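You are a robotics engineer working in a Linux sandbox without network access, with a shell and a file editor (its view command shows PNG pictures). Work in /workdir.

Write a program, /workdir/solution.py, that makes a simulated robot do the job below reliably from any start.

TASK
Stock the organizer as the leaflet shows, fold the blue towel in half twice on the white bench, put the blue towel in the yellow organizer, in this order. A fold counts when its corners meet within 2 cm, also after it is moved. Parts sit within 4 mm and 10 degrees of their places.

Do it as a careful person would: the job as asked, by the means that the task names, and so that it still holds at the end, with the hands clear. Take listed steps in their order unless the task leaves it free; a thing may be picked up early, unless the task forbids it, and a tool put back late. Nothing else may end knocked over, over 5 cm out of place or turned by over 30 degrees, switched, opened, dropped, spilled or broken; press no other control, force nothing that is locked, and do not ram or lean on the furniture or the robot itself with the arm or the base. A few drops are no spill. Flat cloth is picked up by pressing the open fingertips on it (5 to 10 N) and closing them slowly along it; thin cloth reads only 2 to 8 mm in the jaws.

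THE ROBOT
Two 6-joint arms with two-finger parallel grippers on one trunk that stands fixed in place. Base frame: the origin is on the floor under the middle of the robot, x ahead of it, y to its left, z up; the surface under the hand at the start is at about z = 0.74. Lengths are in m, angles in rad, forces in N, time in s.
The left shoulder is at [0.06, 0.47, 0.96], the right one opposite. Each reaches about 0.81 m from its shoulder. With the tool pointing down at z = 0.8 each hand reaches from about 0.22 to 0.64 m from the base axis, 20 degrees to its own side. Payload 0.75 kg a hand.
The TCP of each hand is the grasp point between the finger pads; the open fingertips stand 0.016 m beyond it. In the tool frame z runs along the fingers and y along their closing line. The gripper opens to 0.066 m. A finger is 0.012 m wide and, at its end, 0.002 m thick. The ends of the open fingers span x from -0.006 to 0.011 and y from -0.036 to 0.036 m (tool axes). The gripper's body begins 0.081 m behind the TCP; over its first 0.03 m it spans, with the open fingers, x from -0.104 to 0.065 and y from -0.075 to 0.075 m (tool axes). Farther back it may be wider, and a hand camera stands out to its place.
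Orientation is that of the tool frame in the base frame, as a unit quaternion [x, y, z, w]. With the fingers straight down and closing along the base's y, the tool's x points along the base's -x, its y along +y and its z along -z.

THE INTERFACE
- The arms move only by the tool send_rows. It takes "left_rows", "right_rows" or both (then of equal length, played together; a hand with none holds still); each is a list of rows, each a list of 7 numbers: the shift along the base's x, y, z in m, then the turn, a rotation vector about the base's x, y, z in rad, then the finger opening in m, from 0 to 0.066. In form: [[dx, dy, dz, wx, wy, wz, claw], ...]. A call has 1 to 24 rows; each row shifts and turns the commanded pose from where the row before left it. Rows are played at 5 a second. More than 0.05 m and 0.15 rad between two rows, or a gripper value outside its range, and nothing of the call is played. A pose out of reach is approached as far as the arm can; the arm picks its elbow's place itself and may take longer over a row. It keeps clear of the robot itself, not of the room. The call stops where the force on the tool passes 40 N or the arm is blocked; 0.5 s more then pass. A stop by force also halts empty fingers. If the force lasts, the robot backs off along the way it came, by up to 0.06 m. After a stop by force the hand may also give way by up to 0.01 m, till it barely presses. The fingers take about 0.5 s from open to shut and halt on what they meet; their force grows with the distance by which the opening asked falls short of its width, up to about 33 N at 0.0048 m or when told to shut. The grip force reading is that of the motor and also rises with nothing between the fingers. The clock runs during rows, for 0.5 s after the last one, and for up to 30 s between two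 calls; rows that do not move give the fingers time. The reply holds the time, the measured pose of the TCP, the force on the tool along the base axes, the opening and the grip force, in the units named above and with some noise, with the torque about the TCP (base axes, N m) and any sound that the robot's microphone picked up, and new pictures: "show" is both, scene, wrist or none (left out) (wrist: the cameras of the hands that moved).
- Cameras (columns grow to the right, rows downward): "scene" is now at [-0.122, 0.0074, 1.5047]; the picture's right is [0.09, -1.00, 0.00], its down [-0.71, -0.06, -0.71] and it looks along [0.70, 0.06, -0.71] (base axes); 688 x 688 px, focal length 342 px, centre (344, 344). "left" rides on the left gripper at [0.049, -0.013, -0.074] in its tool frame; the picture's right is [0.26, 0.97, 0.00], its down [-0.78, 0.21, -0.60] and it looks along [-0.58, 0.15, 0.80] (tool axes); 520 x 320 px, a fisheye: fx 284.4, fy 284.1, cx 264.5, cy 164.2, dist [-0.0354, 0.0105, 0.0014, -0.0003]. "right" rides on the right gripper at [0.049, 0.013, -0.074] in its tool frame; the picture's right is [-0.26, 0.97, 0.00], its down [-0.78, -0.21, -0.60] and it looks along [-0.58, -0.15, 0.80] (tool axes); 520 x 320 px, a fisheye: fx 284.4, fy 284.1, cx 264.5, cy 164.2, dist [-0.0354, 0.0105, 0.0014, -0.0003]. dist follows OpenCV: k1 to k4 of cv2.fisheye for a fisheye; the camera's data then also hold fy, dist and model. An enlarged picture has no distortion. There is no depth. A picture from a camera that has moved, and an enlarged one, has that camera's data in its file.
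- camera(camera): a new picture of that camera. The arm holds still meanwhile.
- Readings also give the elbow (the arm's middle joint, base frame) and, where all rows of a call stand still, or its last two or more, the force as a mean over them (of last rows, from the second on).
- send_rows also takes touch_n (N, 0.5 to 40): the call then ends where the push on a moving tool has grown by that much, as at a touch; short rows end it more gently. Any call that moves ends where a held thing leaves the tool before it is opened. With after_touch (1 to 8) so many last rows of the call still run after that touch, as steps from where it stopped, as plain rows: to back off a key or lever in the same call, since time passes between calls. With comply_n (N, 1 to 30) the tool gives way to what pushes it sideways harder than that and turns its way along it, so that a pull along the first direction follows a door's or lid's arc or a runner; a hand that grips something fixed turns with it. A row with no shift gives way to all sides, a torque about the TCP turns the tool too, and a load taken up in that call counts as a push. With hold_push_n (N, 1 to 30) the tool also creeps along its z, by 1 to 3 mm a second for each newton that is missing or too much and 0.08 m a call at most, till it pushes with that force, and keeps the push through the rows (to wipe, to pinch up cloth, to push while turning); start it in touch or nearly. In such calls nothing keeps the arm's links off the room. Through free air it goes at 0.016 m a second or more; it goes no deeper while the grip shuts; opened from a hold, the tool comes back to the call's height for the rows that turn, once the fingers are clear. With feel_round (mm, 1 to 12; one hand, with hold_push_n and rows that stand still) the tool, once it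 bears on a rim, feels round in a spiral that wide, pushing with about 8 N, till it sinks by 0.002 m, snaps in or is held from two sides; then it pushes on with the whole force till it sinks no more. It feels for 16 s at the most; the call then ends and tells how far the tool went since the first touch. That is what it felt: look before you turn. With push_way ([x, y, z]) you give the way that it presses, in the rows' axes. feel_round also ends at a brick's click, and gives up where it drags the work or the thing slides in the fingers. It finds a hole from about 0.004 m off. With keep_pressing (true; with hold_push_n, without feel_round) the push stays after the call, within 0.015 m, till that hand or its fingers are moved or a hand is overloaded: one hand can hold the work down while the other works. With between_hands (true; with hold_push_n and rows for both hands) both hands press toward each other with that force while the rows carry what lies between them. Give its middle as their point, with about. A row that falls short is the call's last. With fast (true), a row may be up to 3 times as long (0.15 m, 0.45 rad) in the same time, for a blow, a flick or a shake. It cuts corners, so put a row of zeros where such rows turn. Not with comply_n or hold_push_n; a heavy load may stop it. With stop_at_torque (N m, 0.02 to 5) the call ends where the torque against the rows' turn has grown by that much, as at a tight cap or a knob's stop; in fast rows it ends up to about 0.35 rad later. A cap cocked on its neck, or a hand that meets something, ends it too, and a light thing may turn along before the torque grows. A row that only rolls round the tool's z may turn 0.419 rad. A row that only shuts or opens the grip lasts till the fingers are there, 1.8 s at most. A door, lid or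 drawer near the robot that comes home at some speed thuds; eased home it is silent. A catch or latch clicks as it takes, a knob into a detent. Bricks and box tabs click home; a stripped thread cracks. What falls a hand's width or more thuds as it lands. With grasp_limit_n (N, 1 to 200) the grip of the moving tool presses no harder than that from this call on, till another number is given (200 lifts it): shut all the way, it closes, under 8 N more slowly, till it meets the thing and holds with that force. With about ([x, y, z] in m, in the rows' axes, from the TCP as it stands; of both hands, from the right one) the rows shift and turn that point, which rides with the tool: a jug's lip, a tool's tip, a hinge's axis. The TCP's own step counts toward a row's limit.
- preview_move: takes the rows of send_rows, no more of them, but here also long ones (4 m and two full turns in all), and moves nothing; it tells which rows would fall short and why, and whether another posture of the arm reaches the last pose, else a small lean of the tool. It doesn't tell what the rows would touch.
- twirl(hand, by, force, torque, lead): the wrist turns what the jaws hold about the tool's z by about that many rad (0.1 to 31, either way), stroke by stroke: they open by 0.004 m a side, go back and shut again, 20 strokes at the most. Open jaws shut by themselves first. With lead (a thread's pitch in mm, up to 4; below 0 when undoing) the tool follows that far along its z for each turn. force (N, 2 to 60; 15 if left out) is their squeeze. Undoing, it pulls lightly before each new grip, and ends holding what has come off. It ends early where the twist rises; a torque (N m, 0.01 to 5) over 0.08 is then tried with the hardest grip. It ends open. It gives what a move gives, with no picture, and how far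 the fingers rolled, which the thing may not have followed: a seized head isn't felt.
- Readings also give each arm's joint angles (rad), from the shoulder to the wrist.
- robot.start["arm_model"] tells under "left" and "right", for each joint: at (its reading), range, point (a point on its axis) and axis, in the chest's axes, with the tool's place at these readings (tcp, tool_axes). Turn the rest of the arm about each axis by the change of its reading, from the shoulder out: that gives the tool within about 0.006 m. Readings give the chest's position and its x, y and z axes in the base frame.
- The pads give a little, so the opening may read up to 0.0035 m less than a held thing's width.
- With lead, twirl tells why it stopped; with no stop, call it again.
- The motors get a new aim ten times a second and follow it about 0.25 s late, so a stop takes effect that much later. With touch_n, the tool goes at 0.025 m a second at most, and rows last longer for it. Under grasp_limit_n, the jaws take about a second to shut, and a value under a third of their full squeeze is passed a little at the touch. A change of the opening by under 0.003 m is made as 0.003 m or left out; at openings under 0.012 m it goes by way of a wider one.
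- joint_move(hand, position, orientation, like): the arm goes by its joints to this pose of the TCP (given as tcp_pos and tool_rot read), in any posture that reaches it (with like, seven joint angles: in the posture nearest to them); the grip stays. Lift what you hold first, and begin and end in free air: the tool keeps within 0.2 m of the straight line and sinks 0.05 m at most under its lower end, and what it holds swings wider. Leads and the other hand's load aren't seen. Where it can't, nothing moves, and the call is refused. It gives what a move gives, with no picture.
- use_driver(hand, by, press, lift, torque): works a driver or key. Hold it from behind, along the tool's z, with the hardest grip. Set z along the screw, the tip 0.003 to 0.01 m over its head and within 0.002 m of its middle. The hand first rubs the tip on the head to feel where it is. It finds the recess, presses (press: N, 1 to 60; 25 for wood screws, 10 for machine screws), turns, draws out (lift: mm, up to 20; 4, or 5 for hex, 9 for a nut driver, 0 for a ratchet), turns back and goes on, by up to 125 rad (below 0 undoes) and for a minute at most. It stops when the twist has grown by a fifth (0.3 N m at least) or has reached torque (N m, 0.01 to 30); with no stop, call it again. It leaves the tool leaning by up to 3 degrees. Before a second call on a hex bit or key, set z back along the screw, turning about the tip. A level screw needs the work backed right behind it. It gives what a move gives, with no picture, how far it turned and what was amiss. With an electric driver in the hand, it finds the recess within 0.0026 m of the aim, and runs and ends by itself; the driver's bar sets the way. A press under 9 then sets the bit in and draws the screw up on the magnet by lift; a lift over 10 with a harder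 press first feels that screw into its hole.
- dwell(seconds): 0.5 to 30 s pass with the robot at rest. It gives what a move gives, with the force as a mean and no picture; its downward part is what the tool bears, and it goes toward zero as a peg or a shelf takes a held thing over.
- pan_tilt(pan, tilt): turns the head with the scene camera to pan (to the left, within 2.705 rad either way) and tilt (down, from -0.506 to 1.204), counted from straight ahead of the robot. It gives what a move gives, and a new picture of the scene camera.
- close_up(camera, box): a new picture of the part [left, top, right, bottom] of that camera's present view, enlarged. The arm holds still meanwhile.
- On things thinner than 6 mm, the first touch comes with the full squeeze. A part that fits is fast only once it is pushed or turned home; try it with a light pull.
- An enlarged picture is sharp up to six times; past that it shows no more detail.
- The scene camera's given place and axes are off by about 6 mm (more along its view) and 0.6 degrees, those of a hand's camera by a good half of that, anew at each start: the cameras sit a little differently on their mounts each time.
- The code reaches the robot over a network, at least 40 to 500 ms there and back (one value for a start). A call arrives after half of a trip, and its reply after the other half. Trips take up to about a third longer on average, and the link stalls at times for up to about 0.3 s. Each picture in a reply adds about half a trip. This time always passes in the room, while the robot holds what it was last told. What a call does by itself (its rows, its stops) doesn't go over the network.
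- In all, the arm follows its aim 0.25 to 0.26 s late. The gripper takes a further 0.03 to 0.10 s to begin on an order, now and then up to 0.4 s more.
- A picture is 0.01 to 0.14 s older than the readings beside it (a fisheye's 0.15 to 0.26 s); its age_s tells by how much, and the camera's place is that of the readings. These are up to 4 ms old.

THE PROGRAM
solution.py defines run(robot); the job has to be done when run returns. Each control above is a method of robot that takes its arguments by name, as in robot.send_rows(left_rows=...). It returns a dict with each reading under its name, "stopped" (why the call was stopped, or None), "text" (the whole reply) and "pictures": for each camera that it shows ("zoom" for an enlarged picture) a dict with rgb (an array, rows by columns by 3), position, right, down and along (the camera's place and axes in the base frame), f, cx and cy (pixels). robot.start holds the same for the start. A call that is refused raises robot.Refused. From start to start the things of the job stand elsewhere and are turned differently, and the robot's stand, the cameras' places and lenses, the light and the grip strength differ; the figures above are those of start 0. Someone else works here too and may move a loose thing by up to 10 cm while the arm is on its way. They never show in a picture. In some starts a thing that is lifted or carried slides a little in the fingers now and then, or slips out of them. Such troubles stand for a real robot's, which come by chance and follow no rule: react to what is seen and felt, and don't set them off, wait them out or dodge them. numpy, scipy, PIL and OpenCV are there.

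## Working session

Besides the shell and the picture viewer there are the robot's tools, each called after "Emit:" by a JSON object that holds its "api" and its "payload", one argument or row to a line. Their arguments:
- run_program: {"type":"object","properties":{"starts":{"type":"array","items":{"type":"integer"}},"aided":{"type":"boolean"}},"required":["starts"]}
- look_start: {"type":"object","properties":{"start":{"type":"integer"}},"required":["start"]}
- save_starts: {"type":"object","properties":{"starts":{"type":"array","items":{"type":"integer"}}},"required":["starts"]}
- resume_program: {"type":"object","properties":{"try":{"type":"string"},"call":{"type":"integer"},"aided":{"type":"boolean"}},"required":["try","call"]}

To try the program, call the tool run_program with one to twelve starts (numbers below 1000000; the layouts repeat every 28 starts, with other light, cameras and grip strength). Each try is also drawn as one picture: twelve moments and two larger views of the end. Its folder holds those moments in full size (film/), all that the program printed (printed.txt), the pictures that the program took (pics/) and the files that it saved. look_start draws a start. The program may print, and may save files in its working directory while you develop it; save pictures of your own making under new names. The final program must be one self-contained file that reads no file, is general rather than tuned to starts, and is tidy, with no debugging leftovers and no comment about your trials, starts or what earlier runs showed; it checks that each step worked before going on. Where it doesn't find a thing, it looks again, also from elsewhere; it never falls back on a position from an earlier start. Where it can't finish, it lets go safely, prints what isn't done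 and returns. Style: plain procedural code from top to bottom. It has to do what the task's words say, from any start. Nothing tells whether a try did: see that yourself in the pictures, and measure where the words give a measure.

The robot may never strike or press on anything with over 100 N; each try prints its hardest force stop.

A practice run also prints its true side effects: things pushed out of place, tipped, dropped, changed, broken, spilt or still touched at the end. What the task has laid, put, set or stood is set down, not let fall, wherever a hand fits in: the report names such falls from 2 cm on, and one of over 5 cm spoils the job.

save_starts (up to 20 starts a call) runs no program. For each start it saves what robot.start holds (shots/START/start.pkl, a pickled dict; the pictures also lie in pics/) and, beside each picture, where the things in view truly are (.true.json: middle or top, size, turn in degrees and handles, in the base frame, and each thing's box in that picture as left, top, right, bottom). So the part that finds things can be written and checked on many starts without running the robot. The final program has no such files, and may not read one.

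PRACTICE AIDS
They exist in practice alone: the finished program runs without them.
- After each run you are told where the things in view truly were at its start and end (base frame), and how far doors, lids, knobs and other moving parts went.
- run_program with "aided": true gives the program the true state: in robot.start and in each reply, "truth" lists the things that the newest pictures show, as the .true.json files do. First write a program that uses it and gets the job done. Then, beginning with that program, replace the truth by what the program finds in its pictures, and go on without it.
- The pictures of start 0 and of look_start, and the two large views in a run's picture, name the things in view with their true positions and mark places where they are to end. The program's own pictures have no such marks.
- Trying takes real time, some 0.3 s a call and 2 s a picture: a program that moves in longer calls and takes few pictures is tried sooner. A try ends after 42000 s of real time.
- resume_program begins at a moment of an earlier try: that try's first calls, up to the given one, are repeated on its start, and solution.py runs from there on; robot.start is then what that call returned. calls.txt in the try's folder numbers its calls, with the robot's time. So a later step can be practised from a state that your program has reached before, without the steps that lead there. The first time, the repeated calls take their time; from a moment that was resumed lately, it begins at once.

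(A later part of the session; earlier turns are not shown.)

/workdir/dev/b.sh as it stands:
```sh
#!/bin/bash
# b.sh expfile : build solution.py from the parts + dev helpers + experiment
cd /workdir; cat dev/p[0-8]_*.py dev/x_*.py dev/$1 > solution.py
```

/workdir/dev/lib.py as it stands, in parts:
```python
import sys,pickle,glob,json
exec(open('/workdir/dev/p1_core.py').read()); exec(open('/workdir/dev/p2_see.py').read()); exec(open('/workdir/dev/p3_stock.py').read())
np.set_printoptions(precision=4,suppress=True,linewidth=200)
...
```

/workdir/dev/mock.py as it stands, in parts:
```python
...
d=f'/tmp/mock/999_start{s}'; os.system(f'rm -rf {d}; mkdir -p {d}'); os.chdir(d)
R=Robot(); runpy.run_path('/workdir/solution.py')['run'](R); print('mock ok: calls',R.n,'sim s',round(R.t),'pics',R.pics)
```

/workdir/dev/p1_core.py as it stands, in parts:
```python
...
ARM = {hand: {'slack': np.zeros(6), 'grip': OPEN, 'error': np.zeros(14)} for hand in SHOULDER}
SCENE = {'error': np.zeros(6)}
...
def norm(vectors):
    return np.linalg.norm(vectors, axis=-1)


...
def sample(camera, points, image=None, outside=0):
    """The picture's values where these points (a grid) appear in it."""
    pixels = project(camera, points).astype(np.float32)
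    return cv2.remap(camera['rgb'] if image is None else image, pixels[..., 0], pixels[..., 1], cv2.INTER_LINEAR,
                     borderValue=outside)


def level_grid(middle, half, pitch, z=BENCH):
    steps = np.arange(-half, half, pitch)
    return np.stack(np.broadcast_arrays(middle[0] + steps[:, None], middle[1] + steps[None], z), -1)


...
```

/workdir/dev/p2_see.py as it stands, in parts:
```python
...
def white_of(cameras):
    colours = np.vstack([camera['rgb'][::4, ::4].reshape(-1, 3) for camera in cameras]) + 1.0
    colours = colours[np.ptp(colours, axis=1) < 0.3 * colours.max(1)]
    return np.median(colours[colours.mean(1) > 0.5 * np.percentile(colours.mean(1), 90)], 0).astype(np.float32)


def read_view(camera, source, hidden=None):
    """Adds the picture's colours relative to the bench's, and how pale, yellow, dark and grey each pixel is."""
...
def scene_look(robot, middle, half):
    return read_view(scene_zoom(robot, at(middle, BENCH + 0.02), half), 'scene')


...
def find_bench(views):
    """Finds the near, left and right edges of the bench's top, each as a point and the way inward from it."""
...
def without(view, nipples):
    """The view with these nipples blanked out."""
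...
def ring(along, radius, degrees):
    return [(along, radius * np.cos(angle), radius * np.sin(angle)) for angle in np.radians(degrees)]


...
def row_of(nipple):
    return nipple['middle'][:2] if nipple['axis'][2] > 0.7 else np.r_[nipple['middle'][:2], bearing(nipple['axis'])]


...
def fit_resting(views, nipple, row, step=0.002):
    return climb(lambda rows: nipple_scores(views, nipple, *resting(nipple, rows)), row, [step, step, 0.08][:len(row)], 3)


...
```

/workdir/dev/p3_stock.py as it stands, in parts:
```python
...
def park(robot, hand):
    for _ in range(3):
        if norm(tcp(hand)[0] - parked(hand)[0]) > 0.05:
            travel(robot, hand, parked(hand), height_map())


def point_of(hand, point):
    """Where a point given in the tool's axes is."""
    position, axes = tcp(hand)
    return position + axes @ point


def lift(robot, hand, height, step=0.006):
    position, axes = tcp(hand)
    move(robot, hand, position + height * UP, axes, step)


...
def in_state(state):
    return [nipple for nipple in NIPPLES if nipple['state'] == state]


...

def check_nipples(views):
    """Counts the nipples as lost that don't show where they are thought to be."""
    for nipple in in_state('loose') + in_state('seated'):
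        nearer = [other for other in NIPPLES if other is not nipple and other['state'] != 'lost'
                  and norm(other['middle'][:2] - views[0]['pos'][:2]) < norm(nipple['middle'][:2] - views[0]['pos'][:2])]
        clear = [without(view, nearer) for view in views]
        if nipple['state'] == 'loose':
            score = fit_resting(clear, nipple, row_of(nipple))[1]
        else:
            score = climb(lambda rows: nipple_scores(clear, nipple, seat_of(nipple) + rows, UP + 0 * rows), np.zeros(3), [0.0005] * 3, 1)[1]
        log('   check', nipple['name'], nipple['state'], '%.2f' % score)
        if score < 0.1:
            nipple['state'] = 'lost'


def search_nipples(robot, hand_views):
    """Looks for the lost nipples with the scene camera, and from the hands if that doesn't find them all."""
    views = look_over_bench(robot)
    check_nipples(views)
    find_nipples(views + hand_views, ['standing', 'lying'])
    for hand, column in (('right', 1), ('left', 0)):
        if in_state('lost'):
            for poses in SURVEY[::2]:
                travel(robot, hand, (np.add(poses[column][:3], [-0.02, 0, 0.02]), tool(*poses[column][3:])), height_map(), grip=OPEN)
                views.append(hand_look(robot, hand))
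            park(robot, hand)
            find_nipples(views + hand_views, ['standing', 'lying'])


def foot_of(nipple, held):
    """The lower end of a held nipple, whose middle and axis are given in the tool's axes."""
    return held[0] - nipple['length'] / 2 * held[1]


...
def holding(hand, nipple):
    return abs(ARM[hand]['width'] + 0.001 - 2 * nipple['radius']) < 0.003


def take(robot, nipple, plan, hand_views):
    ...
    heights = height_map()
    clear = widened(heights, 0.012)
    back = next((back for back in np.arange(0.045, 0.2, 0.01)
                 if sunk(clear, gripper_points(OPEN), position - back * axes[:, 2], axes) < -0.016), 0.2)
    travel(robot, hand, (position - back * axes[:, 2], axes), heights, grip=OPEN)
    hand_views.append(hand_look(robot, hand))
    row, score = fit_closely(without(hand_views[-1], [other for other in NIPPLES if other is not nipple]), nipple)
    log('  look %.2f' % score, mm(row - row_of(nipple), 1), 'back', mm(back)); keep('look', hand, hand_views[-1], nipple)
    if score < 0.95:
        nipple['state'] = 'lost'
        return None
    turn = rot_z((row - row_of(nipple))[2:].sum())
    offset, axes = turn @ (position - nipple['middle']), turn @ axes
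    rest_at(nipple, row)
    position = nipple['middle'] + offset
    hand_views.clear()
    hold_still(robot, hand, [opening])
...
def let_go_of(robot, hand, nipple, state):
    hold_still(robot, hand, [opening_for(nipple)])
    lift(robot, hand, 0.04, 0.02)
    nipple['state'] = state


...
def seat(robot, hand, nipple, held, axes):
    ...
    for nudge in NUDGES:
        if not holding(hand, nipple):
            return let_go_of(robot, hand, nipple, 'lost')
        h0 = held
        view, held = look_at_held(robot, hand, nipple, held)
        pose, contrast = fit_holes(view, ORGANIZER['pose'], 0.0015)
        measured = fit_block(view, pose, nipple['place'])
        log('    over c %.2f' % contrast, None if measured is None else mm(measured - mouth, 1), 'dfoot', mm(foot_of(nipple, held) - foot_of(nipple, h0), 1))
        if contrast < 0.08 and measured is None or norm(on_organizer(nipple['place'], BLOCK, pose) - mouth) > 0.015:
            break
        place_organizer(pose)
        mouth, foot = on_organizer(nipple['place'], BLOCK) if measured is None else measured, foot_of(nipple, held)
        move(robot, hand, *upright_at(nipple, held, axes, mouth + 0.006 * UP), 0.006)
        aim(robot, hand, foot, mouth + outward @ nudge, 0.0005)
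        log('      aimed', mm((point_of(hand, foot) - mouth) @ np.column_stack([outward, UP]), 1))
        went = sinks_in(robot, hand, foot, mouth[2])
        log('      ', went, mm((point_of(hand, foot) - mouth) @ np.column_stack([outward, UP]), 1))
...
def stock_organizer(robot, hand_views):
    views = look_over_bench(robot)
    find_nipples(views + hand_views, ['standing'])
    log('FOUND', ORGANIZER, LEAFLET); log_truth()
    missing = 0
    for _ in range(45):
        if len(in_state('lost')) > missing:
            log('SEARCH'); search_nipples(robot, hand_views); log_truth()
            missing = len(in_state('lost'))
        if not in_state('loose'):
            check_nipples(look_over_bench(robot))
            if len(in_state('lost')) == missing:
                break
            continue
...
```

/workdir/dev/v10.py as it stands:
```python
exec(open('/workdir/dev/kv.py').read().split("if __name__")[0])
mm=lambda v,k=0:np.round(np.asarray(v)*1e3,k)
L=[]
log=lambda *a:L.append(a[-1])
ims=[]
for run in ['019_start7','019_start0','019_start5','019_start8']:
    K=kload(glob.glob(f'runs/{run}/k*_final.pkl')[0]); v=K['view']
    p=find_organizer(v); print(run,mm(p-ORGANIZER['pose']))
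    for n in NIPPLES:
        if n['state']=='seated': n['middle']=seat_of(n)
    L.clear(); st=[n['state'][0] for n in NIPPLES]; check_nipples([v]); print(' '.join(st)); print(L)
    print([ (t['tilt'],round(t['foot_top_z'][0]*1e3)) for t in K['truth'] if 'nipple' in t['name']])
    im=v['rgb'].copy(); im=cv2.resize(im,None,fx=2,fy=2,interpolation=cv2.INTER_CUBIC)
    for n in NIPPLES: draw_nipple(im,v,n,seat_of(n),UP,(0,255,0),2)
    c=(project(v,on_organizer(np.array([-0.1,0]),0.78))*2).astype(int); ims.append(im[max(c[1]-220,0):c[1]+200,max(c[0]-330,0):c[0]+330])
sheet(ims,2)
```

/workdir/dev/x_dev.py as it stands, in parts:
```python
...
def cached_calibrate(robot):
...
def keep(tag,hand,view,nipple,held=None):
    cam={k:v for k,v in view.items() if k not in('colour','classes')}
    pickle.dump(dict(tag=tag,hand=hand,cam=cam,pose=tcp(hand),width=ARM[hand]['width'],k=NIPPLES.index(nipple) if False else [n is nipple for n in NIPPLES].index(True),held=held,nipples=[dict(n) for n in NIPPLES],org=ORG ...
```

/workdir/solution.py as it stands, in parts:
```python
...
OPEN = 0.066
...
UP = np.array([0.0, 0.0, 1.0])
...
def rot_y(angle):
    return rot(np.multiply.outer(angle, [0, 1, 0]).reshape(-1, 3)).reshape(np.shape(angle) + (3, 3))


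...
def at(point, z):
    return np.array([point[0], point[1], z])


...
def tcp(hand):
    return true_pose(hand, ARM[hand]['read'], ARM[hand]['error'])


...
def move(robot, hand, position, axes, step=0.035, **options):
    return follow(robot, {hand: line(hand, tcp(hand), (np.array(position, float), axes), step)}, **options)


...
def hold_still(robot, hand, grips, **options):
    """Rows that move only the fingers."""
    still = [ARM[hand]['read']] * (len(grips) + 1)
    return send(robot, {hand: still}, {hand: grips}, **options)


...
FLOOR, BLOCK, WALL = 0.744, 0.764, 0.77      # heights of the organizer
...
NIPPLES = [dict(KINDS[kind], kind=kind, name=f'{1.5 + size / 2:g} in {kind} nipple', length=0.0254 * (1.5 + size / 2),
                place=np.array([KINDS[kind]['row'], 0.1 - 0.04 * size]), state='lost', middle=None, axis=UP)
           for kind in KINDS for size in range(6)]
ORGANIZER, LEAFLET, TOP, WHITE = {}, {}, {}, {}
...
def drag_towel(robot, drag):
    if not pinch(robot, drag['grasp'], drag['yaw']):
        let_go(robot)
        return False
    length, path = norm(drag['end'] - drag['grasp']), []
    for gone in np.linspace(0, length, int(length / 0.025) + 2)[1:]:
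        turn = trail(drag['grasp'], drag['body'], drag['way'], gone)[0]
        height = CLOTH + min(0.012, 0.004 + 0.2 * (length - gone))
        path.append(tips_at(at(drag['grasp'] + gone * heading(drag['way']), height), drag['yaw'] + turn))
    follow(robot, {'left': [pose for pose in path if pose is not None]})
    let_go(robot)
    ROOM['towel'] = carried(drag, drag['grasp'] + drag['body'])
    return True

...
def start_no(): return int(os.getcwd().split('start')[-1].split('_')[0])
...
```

View /workdir/view/a.png

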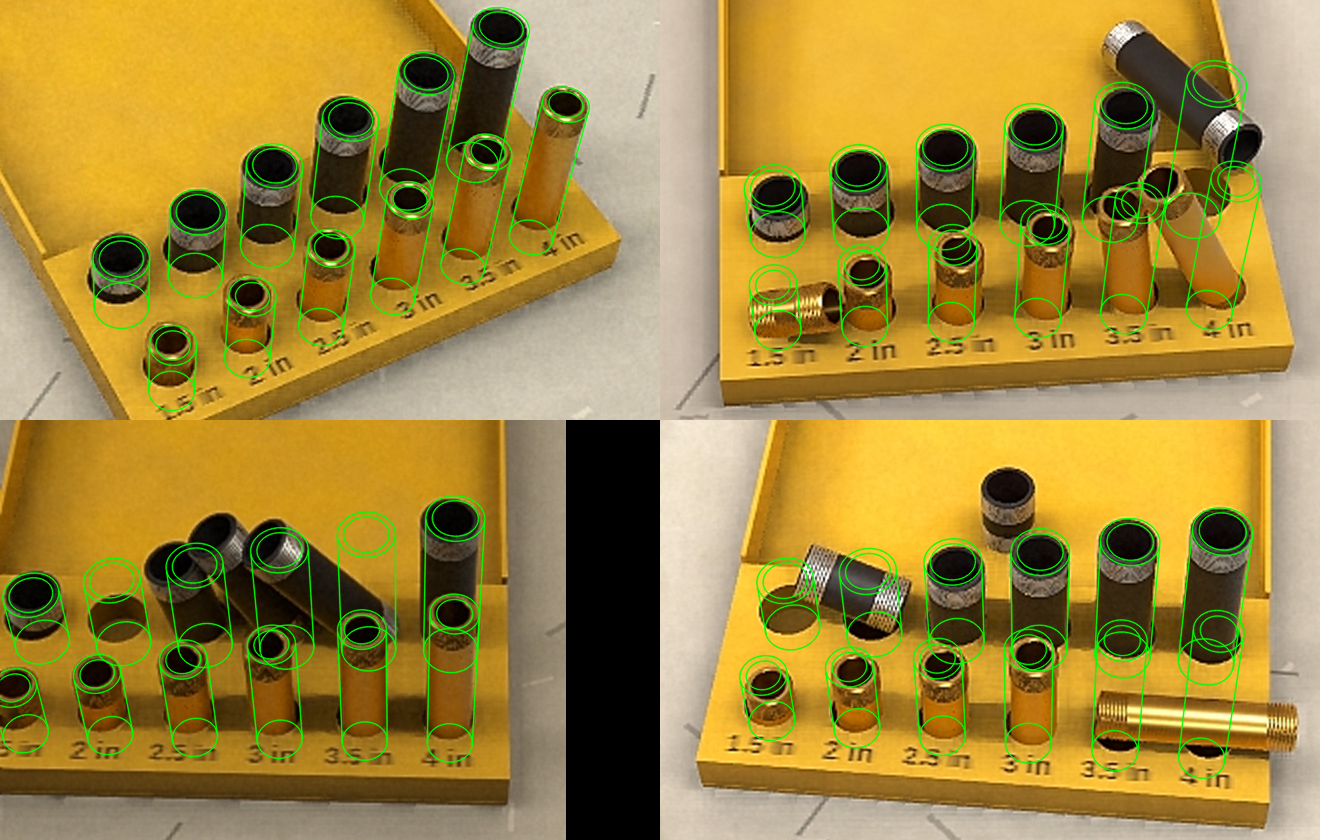

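```bash
cd /workdir; python3 - <<'E'
p='/workdir/dev/p3_stock.py'; s=open(p).read()
a=s.index('def check_nipples('); b=s.index('def search_nipples(')
s=s[:a]+'''def bore_shows(view, nipple):
    """How much of a seated nipple's dark bore shows at the height of its top."""
    tops = level_grid(nipple['middle'], 0.0045, 0.001, FLOOR + nipple['length']).reshape(-1, 1, 3)
    disc = np.vstack([ring(0, share * nipple['bore'], range(0, 360, 45)) for share in (0.3, 0.7)])[:, ::-1]
    return sample(view, tops + disc, view['classes'])[..., 2].mean(1).max()


def check_nipples(views):
    """Counts the nipples as lost that don't show where they are thought to be."""
    for nipple in in_state('seated'):
        log('   check', nipple['name'], '%.2f' % bore_shows(views[0], nipple))
        if bore_shows(views[0], nipple) < 0.5:
            nipple['state'] = 'lost'
    for nipple in in_state('loose'):
        others = [other for other in NIPPLES if other is not nipple]
        score = fit_resting([without(view, others) for view in views], nipple, row_of(nipple))[1]
        log('   check', nipple['name'], '%.2f' % score)
        if score < 0.15:
            nipple['state'] = 'lost'


'''+s[b:]
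open(p,'w').write(s)
E
python3 dev/v10.py
cat >> dev/x_dev.py <<'E'
def log_truth():
    out=[]
    for n in NIPPLES:
        T=[t for t in TRUTH.get('all',[]) if t['name'].startswith(n['kind']) and abs(t['size'][2]-n['length'])<0.003]
        out.append(n['state'][:2]+(':%d/%d'%(1e3*norm(np.array(T[0]['centre'])-n['middle']),T[0]['tilt']) if T and n['middle'] is not None else ''))
    log('TRUTH',*out)
def begin(robot):
    V = cached_calibrate(robot)
    WHITE.update(scene=white_of(SCENE['bench']), left=white_of(V['left']), right=white_of(V['right']))
    find_bench([read_view(c, 'scene') for c in SCENE['bench']])
    H = cv2.dilate(ARM['right']['fingers'].astype(np.uint8), np.ones((5, 5)))
    return [read_view(c, 'right', H) for c in V['right']]
E
cat > dev/e9.py <<'E'

def run(robot):
    views = begin(robot)
    try: stock_organizer(robot, views)
    except GiveUp as e: log('GIVEUP', e)
    log_truth(); keep('final', 'right', scene_look(robot, (0.5, -0.1), 0.35), NIPPLES[0])
    pickle.dump((ARM, SCENE, NIPPLES, ORGANIZER, LEAFLET, TOP, WHITE), open('state.pkl', 'wb'))
E
grep -n "def park\|park(" dev/p*.py dev/x*.py
```

```text
019_start7 [ 1.  1. -4.]
s s s s s s s s s s s s
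['1.00', '1.00', '1.00', '1.00', '1.00', '1.00', '1.00', '1.00', '1.00', '1.00', '1.00', '1.00']
[(0, 744), (0, 744), (0, 744), (0, 744), (0, 744), (0, 744), (0, 744), (0, 744), (0, 744), (0, 744), (0, 744), (0, 744)]
019_start0 [-0. -1. 32.]
s s s s s s s s s s s s
['0.00', '1.00', '1.00', '1.00', '0.81', '0.30', '1.00', '1.00', '1.00', '1.00', '1.00', '0.63']
[(63, 751), (0, 744), (0, 744), (0, 744), (8, 744), (22, 750), (0, 744), (0, 744), (0, 744), (0, 744), (0, 744), (104, 743)]
019_start5 [ 3.  0. -2.]
s s s s s s s l s s s s
['1.00', '1.00', '1.00', '1.00', '1.00', '1.00', '1.00', '0.97', '0.81', '0.00', '1.00']
[(0, 744), (0, 744), (0, 744), (0, 744), (0, 744), (0, 744), (0, 744), (90, 737), (11, 743), (26, 749), (35, 747), (0, 744)]
019_start8 [-2.  1. 16.]
s s s s s s l s s s s s
['1.00', '1.00', '1.00', '1.00', '1.00', '1.00', '0.45', '1.00', '1.00', '1.00', '1.00']
[(0, 744), (0, 744), (0, 744), (0, 744), (90, 760), (90, 42), (0, 744), (74, 752), (0, 744), (0, 744), (0, 744), (0, 744)]
dev/p1_core.py:304:def parked(hand):
dev/p3_stock.py:73:def park(robot, hand):
dev/p3_stock.py:209:        park(robot, hand)
dev/p3_stock.py:254:            park(robot, hand)
dev/p3_stock.py:430:        park(robot, 'left' if hand == 'right' else 'right')
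```

```bash
cd /workdir; python3 - <<'E'
p='/workdir/dev/p3_stock.py'; s=open(p).read()
s=s.replace('''    disc = np.vstack([ring(0, share * nipple['bore'], range(0, 360, 45)) for share in (0.3, 0.7)])[:, ::-1]
    return sample(view, tops + disc, view['classes'])[..., 2].mean(1).max()
''','''    bore, rim = (sample(view, tops + np.array(ring(0, radius, range(0, 360, 30)))[:, ::-1], view['classes'])[..., 2].mean(1)
                 for radius in (0.6 * nipple['bore'], nipple['radius'] - 0.001))
    return (bore - rim * (nipple['kind'] == 'brass')).max()
''')
open(p,'w').write(s)
E
python3 dev/v10.py | grep "^\['"; dev/b.sh e9.py; python3 - <<'E'
s=open('/workdir/solution.py').read()
s=s.replace("if score < 0.95:","if score < -9:").replace("if contrast < 0.08 and measured is None or","if ").replace("    return abs(ARM[hand]['width'] + 0.001 - 2 * nipple['radius']) < 0.003","    return True").replace("range(45):","range(3):")
s=s.replace("    missing = 0\n","    missing = 0; NIPPLES[3]['state']='lost'; NIPPLES[0].update(axis=np.array([1.,0,0]),middle=at(NIPPLES[0]['middle'],0.751))\n")
open('/workdir/solution.py','w').write(s)
E
W=0.021 timeout 550 python3 dev/mock.py 0; cut -c1-160 /tmp/mock/999_start0/log.txt | grep -v check | head -40; dev/b.sh e9.py
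```

```text
['1.00', '1.00', '1.00', '1.00', '1.00', '1.00', '1.00', '1.00', '1.00', '1.00', '1.00', '1.00']
['0.00', '1.00', '1.00', '1.00', '0.37', '0.15', '1.00', '1.00', '1.00', '1.00', '1.00', '0.56']
['1.00', '1.00', '1.00', '0.97', '0.97', '0.97', '1.00', '0.96', '0.69', '0.00', '1.00']
['1.00', '1.00', '1.00', '1.00', '0.49', '0.29', '0.41', '1.00', '1.00', '1.00', '1.00']
mock ok: calls 113 sim s 124 pics 22
4 FOUND {'pose': array([0.4679, 0.0222, 0.1413])} {'pose': array([ 0.746, -0.072,  0.   ])}
4 TRUTH lo:7/0 lo:6/0 lo:7/0 lo:6/0 lo:8/0 lo:5/0 lo:5/0 lo:4/0 lo:6/0 lo:5/0 lo:4/0 lo:6/0
4 SEARCH
4 TRUTH lo:10/0 lo:6/0 lo:7/0 lo:6/0 lo:8/0 lo:5/0 lo:5/0 lo:4/0 lo:6/0 lo:5/0 lo:4/0 lo:6/0
4 MOVE 2 in brass nipple right cost 0.7 (0.3, 0.018) hole
8   look 0.13 [-0.0, 0.4] back [45]
21     shut w 0.021 [-0.9, 2.3, 0.1]
26     over c 0.02 None dfoot [-19.3, 0.5, -10.2]
31       aimed [-16.6, -2.4, -4.0]
32       sink [-8.2] [ 0.5 -0.7 -0.1]
32        True [-19.3, -2.4, -8.2]
34       end [-7.1, -18.5, -17.2] [ 0.5 -0.7 -0.1]
36 MOVE 2.5 in brass nipple right cost 0.1 (0, 0.018) hole
40   look 0.76 [1.5, 21.5] back [45]
53     shut w 0.021 [1.1, -2.0, 0.0]
56     over c 0.02 None dfoot [-18.0, 0.2, -14.6]
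62       aimed [0.0, -0.9, 1.1]
63       sink [15.5] [ 0.5 -0.7 -0.1]
63        False [5.0, -0.2, 15.5]
64     over c 0.03 None dfoot [0.0, 0.0, 0.0]
70       aimed [-11.6, -2.4, -25.8]
71       sink [-11.6] [ 0.5 -0.7 -0.1]
71        True [-7.5, -2.2, -11.6]
72       end [-0.9, -6.2, -13.3] [ 0.5 -0.7 -0.1]
74 MOVE 3 in brass nipple right cost 0.1 (0, 0.018) hole
78   look 0.63 [-8.8, 16.5] back [45]
91     shut w 0.021 [0.7, -2.1, -21.8]
96     over c 0.04 None dfoot [21.9, 0.8, -7.1]
102       aimed [0.7, -0.7, 24.5]
105       sink [-24.1] [ 0.5 -0.7 -0.1]
105        True [-5.7, 0.3, -24.1]
106       end [0.8, -5.2, 2.8] [ 0.5 -0.7 -0.1]
107     over c 0.02 None dfoot [1.6, 1.0, -1.2]
111       aimed [-0.6, -0.2, -17.4]
112       sink [-18.3] [ 0.5 -0.7 -0.1]
112        True [-0.4, -0.2, -18.3]
113       end [4.1, 5.0, 3.2] [ 0.5 -0.7 -0.1]
114     over c 0.01 None dfoot [0.0, 0.0, 0.0]
119       aimed [-1.1, -0.3, -15.3]
120       sink [-16.2] [ 0.5 -0.7 -0.1]
```

```bash
cd /workdir; cat > dev/e9.py <<'E'

_seat = seat; DROPPED = []
def seat(robot, hand, nipple, held, axes):
    k = [n is nipple for n in NIPPLES].index(True)
    if k in {3: (4, 10), 4: (1, 7), 9: (11,)}.get(start_no(), ()) and k not in DROPPED:
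        DROPPED.append(k); p, A = tcp(hand); foot = point_of(hand, foot_of(nipple, held)); lift(robot, hand, 0.02)
        A2 = A @ rot_y(0.55 if A[2, 2] < -0.95 else 0.55); move(robot, hand, foot + 0.014 * UP - A2 @ foot_of(nipple, held), A2); log('DROP')
        hold_still(robot, hand, [OPEN] * 4); return let_go_of(robot, hand, nipple, 'lost')
    return _seat(robot, hand, nipple, held, axes)
def run(robot):
    views = begin(robot)
    try: stock_organizer(robot, views)
    except GiveUp as e: log('GIVEUP', e)
    log_truth(); keep('final', 'right', scene_look(robot, (0.5, -0.1), 0.35), NIPPLES[0])
    pickle.dump((ARM, SCENE, NIPPLES, ORGANIZER, LEAFLET, TOP, WHITE), open('state.pkl', 'wb'))
E
dev/b.sh e9.py; python3 -c "import ast;ast.parse(open('solution.py').read())"; grep -n "def mm\|mm *=" dev/x_*.py
```

```text
dev/x_fold.py:21:def mm(v, d=0): return ((np.asarray(v) * 1e3).round(d) if d else (np.asarray(v) * 1e3).round().astype(int)).ravel().tolist()
```

Emit:
{"api": "run_program", "payload": {
  "starts": [0,3,4,6,8,9],
  "aided": true
}}

```text
start 0: the program ran to its end; ended at 430 s after 287 calls; force stops 0; side effects: none; picture: runs/022_start0/film.png
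truly, at the start (base frame, m): yellow organizer middle [0.462, 0.026, 0.755], turned -81.0 degrees; brass pipe nipple middle [0.318, -0.196, 0.759], turned -177.0 degrees; brass pipe nipple middle [0.632, -0.241, 0.765], turned 127.0 degrees; brass pipe nipple middle [0.553, -0.187, 0.772], turned 106.0 degrees; brass pipe nipple middle [0.576, -0.286, 0.778], turned -31.0 degrees; brass pipe nipple middle [0.661, -0.173, 0.784], turned -54.0 degrees; brass pipe nipple middle [0.438, -0.279, 0.791], turned -87.0 degrees; black pipe nipple middle [0.552, -0.35, 0.759], turned -84.0 degrees; black pipe nipple middle [0.343, -0.355, 0.765], turned -179.0 degrees; black pipe nipple middle [0.451, -0.177, 0.772], turned -65.0 degrees; black pipe nipple middle [0.296, -0.277, 0.778], turned 66.0 degrees; black pipe nipple middle [0.35, -0.257, 0.784], turned 119.0 degrees; black pipe nipple middle [0.504, -0.215, 0.791], turned 176.0 degrees; blue towel middle [0.475, 0.37, 0.755], its own corners [[0.439, 0.372, 0.741], [0.402, 0.289, 0.764], [0.508, 0.244, 0.741], [0.585, 0.468, 0.741]], 36% lying open; white bench top [0.595, 0.215, 0.74], turned -90.0 degrees; yellow organizer top [0.516, 0.034, 0.744], turned -81.0 degrees
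truly, at the end (base frame, m): yellow organizer middle [0.462, 0.026, 0.755], turned -81.0 degrees; brass pipe nipple middle [0.316, 0.106, 0.763], turned -160.0 degrees; brass pipe nipple middle [0.322, 0.067, 0.769], turned 172.0 degrees; brass pipe nipple middle [0.327, 0.025, 0.776], turned 167.0 degrees; brass pipe nipple middle [0.333, -0.014, 0.782], turned 44.0 degrees; brass pipe nipple middle [0.339, -0.053, 0.788], turned 7.0 degrees; brass pipe nipple middle [0.345, -0.093, 0.795], turned -27.0 degrees; black pipe nipple middle [0.368, 0.112, 0.763], turned -38.0 degrees; black pipe nipple middle [0.375, 0.073, 0.769], turned 46.0 degrees; black pipe nipple middle [0.379, 0.033, 0.776], turned 25.0 degrees; black pipe nipple middle [0.387, -0.006, 0.782], turned 125.0 degrees; black pipe nipple middle [0.392, -0.046, 0.788], turned 164.0 degrees; black pipe nipple middle [0.398, -0.086, 0.795], turned -139.0 degrees; blue towel middle [0.475, 0.37, 0.755], its own corners [[0.439, 0.372, 0.741], [0.402, 0.289, 0.764], [0.508, 0.244, 0.741], [0.585, 0.468, 0.741]], 36% lying open; white bench top [0.595, 0.215, 0.74], turned -90.0 degrees; yellow organizer top [0.516, 0.035, 0.744], turned -81.0 degrees

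start 3: the program ran to its end; ended at 968 s after 303 calls; force stops 0; side effects: none; picture: runs/022_start3/film.png
truly, at the start (base frame, m): yellow organizer middle [0.454, 0.026, 0.755], turned -97.0 degrees; brass pipe nipple middle [0.612, -0.342, 0.759], turned -51.0 degrees; brass pipe nipple middle [0.526, -0.206, 0.765], turned -89.0 degrees; brass pipe nipple middle [0.437, -0.463, 0.772], turned 41.0 degrees; brass pipe nipple middle [0.469, -0.266, 0.778], turned -14.0 degrees; brass pipe nipple middle [0.562, -0.349, 0.784], turned -77.0 degrees; brass pipe nipple middle [0.322, -0.283, 0.791], turned -83.0 degrees; black pipe nipple middle [0.282, -0.424, 0.759], turned -104.0 degrees; black pipe nipple middle [0.622, -0.466, 0.765], turned -30.0 degrees; black pipe nipple middle [0.497, -0.489, 0.772], turned 43.0 degrees; black pipe nipple middle [0.578, -0.289, 0.778], turned 92.0 degrees; black pipe nipple middle [0.479, -0.374, 0.784], turned -3.0 degrees; black pipe nipple middle [0.708, -0.415, 0.791], turned 74.0 degrees; blue towel middle [0.442, 0.368, 0.759], its own corners [[0.412, 0.346, 0.741], [0.407, 0.279, 0.771], [0.415, 0.29, 0.766], [0.477, 0.482, 0.741]], 27% lying open; white bench top [0.595, 0.115, 0.74], turned -90.0 degrees; yellow organizer top [0.508, 0.019, 0.744], turned -97.0 degrees
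truly, at the end (base frame, m): yellow organizer middle [0.454, 0.026, 0.755], turned -97.0 degrees; brass pipe nipple middle [0.612, -0.342, 0.759], turned -51.0 degrees; brass pipe nipple middle [0.526, -0.206, 0.765], turned -89.0 degrees; brass pipe nipple middle [0.437, -0.463, 0.772], turned 41.0 degrees; brass pipe nipple middle [0.469, -0.266, 0.778], turned -14.0 degrees; brass pipe nipple middle [0.562, -0.349, 0.784], turned -77.0 degrees; brass pipe nipple middle [0.322, -0.283, 0.791], turned -83.0 degrees; black pipe nipple middle [0.282, -0.424, 0.759], turned -104.0 degrees; black pipe nipple middle [0.622, -0.466, 0.765], turned -30.0 degrees; black pipe nipple middle [0.497, -0.489, 0.772], turned 43.0 degrees; black pipe nipple middle [0.578, -0.289, 0.778], turned 92.0 degrees; black pipe nipple middle [0.479, -0.374, 0.784], turned -3.0 degrees; black pipe nipple middle [0.708, -0.415, 0.791], turned 74.0 degrees; blue towel middle [0.442, 0.368, 0.759], its own corners [[0.412, 0.346, 0.741], [0.407, 0.279, 0.771], [0.415, 0.29, 0.766], [0.477, 0.482, 0.741]], 27% lying open; white bench top [0.595, 0.115, 0.74], turned -90.0 degrees; yellow organizer top [0.508, 0.019, 0.744], turned -97.0 degrees

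start 4: the program ran to its end; ended at 1407 s after 643 calls; force stops 0; side effects: none; picture: runs/022_start4/film.png
truly, at the start (base frame, m): yellow organizer middle [0.461, -0.116, 0.755], turned -77.0 degrees; brass pipe nipple middle [0.355, -0.426, 0.759], turned -150.0 degrees; brass pipe nipple middle [0.473, -0.485, 0.765], turned -69.0 degrees; brass pipe nipple middle [0.483, -0.543, 0.772], turned 27.0 degrees; brass pipe nipple middle [0.467, -0.326, 0.778], turned -135.0 degrees; brass pipe nipple middle [0.417, -0.4, 0.784], turned -84.0 degrees; brass pipe nipple middle [0.46, -0.404, 0.791], turned -114.0 degrees; black pipe nipple middle [0.606, -0.369, 0.759], turned -52.0 degrees; black pipe nipple middle [0.307, -0.377, 0.765], turned 61.0 degrees; black pipe nipple middle [0.297, -0.431, 0.772], turned -125.0 degrees; black pipe nipple middle [0.533, -0.572, 0.778], turned -158.0 degrees; black pipe nipple middle [0.301, -0.547, 0.784], turned -127.0 degrees; black pipe nipple middle [0.285, -0.485, 0.791], turned -60.0 degrees; blue towel middle [0.546, 0.248, 0.757], its own corners [[0.511, 0.255, 0.741], [0.455, 0.204, 0.759], [0.48, 0.204, 0.758], [0.665, 0.303, 0.741]], 30% lying open; white bench top [0.595, 0.015, 0.74], turned -90.0 degrees; yellow organizer top [0.515, -0.103, 0.744], turned -77.0 degrees
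truly, at the end (base frame, m): yellow organizer middle [0.461, -0.116, 0.755], turned -77.0 degrees; brass pipe nipple middle [0.308, -0.051, 0.763], turned -88.0 degrees; brass pipe nipple middle [0.492, -0.516, 0.75], turned -149.0 degrees; brass pipe nipple middle [0.327, -0.126, 0.776], turned 87.0 degrees; brass pipe nipple middle [0.336, -0.166, 0.782], turned -59.0 degrees; brass pipe nipple middle [0.345, -0.205, 0.788], turned 6.0 degrees; brass pipe nipple middle [0.355, -0.243, 0.795], turned -38.0 degrees; black pipe nipple middle [0.428, -0.478, 0.759], turned -99.0 degrees; black pipe nipple middle [0.307, -0.377, 0.765], turned 61.0 degrees; black pipe nipple middle [0.297, -0.431, 0.772], turned -125.0 degrees; black pipe nipple middle [0.538, -0.477, 0.753], turned -87.0 degrees; black pipe nipple middle [0.301, -0.547, 0.784], turned -127.0 degrees; black pipe nipple middle [0.285, -0.485, 0.791], turned -60.0 degrees; blue towel middle [0.546, 0.248, 0.757], its own corners [[0.511, 0.255, 0.741], [0.455, 0.204, 0.759], [0.48, 0.204, 0.758], [0.665, 0.303, 0.741]], 30% lying open; white bench top [0.595, 0.015, 0.74], turned -90.0 degrees; yellow organizer top [0.515, -0.103, 0.744], turned -77.0 degrees

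start 6: the program ran to its end; ended at 1834 s after 869 calls; force stops 0; side effects: none; picture: runs/022_start6/film.png
truly, at the start (base frame, m): yellow organizer middle [0.545, 0.011, 0.755], turned 4.0 degrees; brass pipe nipple middle [0.48, -0.306, 0.759], turned -107.0 degrees; brass pipe nipple middle [0.571, -0.476, 0.765], turned 33.0 degrees; brass pipe nipple middle [0.42, -0.244, 0.772], turned 158.0 degrees; brass pipe nipple middle [0.664, -0.391, 0.778], turned -115.0 degrees; brass pipe nipple middle [0.544, -0.302, 0.784], turned -59.0 degrees; brass pipe nipple middle [0.573, -0.247, 0.791], turned -77.0 degrees; black pipe nipple middle [0.694, -0.209, 0.759], turned 169.0 degrees; black pipe nipple middle [0.39, -0.454, 0.765], turned 31.0 degrees; black pipe nipple middle [0.612, -0.393, 0.772], turned -93.0 degrees; black pipe nipple middle [0.657, -0.459, 0.778], turned -100.0 degrees; black pipe nipple middle [0.497, -0.37, 0.784], turned 50.0 degrees; black pipe nipple middle [0.487, -0.462, 0.791], turned -159.0 degrees; blue towel middle [0.6, 0.361, 0.758], its own corners [[0.577, 0.347, 0.741], [0.552, 0.28, 0.76], [0.653, 0.236, 0.741], [0.686, 0.464, 0.741]], 31% lying open; white bench top [0.695, 0.115, 0.74], turned -90.0 degrees; yellow organizer top [0.541, 0.066, 0.744], turned 4.0 degrees
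truly, at the end (base frame, m): yellow organizer middle [0.545, 0.011, 0.755], turned 4.0 degrees; brass pipe nipple middle [0.454, -0.13, 0.763], turned -77.0 degrees; brass pipe nipple middle [0.494, -0.126, 0.769], turned 48.0 degrees; brass pipe nipple middle [0.537, -0.123, 0.776], turned 142.0 degrees; brass pipe nipple middle [0.575, -0.121, 0.782], turned -97.0 degrees; brass pipe nipple middle [0.615, -0.117, 0.788], turned -59.0 degrees; brass pipe nipple middle [0.654, -0.115, 0.795], turned -39.0 degrees; black pipe nipple middle [0.451, -0.077, 0.763], turned -175.0 degrees; black pipe nipple middle [0.49, -0.072, 0.769], turned 47.0 degrees; black pipe nipple middle [0.531, -0.069, 0.776], turned -114.0 degrees; black pipe nipple middle [0.57, -0.068, 0.782], turned -24.0 degrees; black pipe nipple middle [0.647, -0.073, 0.777], turned 84.0 degrees; black pipe nipple middle [0.487, -0.462, 0.791], turned -159.0 degrees; blue towel middle [0.6, 0.361, 0.758], its own corners [[0.577, 0.347, 0.741], [0.552, 0.28, 0.76], [0.653, 0.236, 0.741], [0.686, 0.464, 0.741]], 31% lying open; white bench top [0.695, 0.115, 0.74], turned -90.0 degrees; yellow organizer top [0.541, 0.066, 0.744], turned 4.0 degrees

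start 8: the program ran to its end; ended at 861 s after 593 calls; force stops 0; side effects: none; picture: runs/022_start8/film.png
truly, at the start (base frame, m): yellow organizer middle [0.463, 0.069, 0.755], turned -90.0 degrees; brass pipe nipple middle [0.351, -0.344, 0.759], turned -5.0 degrees; brass pipe nipple middle [0.392, -0.268, 0.765], turned 15.0 degrees; brass pipe nipple middle [0.575, -0.324, 0.772], turned -14.0 degrees; brass pipe nipple middle [0.585, -0.185, 0.778], turned -59.0 degrees; brass pipe nipple middle [0.66, -0.266, 0.784], turned -92.0 degrees; brass pipe nipple middle [0.402, -0.135, 0.791], turned -70.0 degrees; black pipe nipple middle [0.542, -0.383, 0.759], turned -26.0 degrees; black pipe nipple middle [0.44, -0.207, 0.765], turned 59.0 degrees; black pipe nipple middle [0.319, -0.215, 0.772], turned -148.0 degrees; black pipe nipple middle [0.31, -0.29, 0.778], turned -125.0 degrees; black pipe nipple middle [0.387, -0.215, 0.784], turned 111.0 degrees; black pipe nipple middle [0.578, -0.233, 0.791], turned -139.0 degrees; blue towel middle [0.55, 0.379, 0.755], its own corners [[0.518, 0.353, 0.741], [0.513, 0.286, 0.771], [0.61, 0.261, 0.741], [0.599, 0.508, 0.741]], 34% lying open; white bench top [0.595, 0.215, 0.74], turned -90.0 degrees; yellow organizer top [0.518, 0.069, 0.744], turned -90.0 degrees
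truly, at the end (base frame, m): yellow organizer middle [0.463, 0.069, 0.755], turned -90.0 degrees; brass pipe nipple middle [0.328, 0.167, 0.763], turned -109.0 degrees; brass pipe nipple middle [0.33, 0.128, 0.769], turned -61.0 degrees; brass pipe nipple middle [0.329, 0.089, 0.776], turned 46.0 degrees; brass pipe nipple middle [0.329, 0.048, 0.782], turned -45.0 degrees; brass pipe nipple middle [0.331, 0.008, 0.788], turned -32.0 degrees; brass pipe nipple middle [0.331, -0.03, 0.795], turned -41.0 degrees; black pipe nipple middle [0.383, 0.169, 0.763], turned 33.0 degrees; black pipe nipple middle [0.382, 0.127, 0.769], turned -75.0 degrees; black pipe nipple middle [0.382, 0.089, 0.776], turned 107.0 degrees; black pipe nipple middle [0.383, 0.047, 0.782], turned -79.0 degrees; black pipe nipple middle [0.382, 0.008, 0.788], turned 180.0 degrees; black pipe nipple middle [0.384, -0.032, 0.795], turned -94.0 degrees; blue towel middle [0.55, 0.379, 0.755], its own corners [[0.518, 0.353, 0.741], [0.513, 0.286, 0.771], [0.61, 0.261, 0.741], [0.599, 0.508, 0.741]], 34% lying open; white bench top [0.595, 0.215, 0.74], turned -90.0 degrees; yellow organizer top [0.518, 0.069, 0.744], turned -90.0 degrees

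start 9: the program ran to its end; ended at 1150 s after 667 calls; force stops 0; side effects: none; picture: runs/022_start9/film.png
truly, at the start (base frame, m): yellow organizer middle [0.57, 0.001, 0.755], turned -18.0 degrees; brass pipe nipple middle [0.788, -0.383, 0.759], turned -65.0 degrees; brass pipe nipple middle [0.569, -0.362, 0.765], turned 12.0 degrees; brass pipe nipple middle [0.57, -0.409, 0.772], turned -169.0 degrees; brass pipe nipple middle [0.44, -0.252, 0.778], turned 138.0 degrees; brass pipe nipple middle [0.658, -0.392, 0.784], turned -126.0 degrees; brass pipe nipple middle [0.497, -0.302, 0.791], turned -124.0 degrees; black pipe nipple middle [0.505, -0.496, 0.759], turned -163.0 degrees; black pipe nipple middle [0.493, -0.236, 0.765], turned 21.0 degrees; black pipe nipple middle [0.426, -0.348, 0.772], turned -81.0 degrees; black pipe nipple middle [0.725, -0.25, 0.778], turned 43.0 degrees; black pipe nipple middle [0.658, -0.45, 0.784], turned 101.0 degrees; black pipe nipple middle [0.617, -0.306, 0.791], turned -48.0 degrees; blue towel middle [0.629, 0.343, 0.758], its own corners [[0.595, 0.339, 0.741], [0.569, 0.258, 0.757], [0.699, 0.232, 0.741], [0.683, 0.446, 0.741]], 30% lying open; white bench top [0.695, 0.115, 0.74], turned -90.0 degrees; yellow organizer top [0.588, 0.053, 0.744], turned -18.0 degrees
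truly, at the end (base frame, m): yellow organizer middle [0.57, 0.001, 0.755], turned -18.0 degrees; brass pipe nipple middle [0.433, -0.095, 0.763], turned -111.0 degrees; brass pipe nipple middle [0.473, -0.105, 0.769], turned -33.0 degrees; brass pipe nipple middle [0.508, -0.12, 0.776], turned -169.0 degrees; brass pipe nipple middle [0.548, -0.133, 0.782], turned 122.0 degrees; brass pipe nipple middle [0.585, -0.143, 0.788], turned -66.0 degrees; brass pipe nipple middle [0.623, -0.157, 0.795], turned -116.0 degrees; black pipe nipple middle [0.449, -0.044, 0.763], turned -103.0 degrees; black pipe nipple middle [0.505, -0.212, 0.753], turned -46.0 degrees; black pipe nipple middle [0.524, -0.067, 0.777], turned -7.0 degrees; black pipe nipple middle [0.562, -0.082, 0.782], turned 19.0 degrees; black pipe nipple middle [0.601, -0.094, 0.788], turned 131.0 degrees; black pipe nipple middle [0.673, -0.275, 0.753], turned -60.0 degrees; blue towel middle [0.629, 0.343, 0.758], its own corners [[0.595, 0.339, 0.741], [0.569, 0.258, 0.757], [0.699, 0.232, 0.741], [0.683, 0.446, 0.741]], 30% lying open; white bench top [0.695, 0.115, 0.74], turned -90.0 degrees; yellow organizer top [0.588, 0.053, 0.744], turned -18.0 degrees
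```

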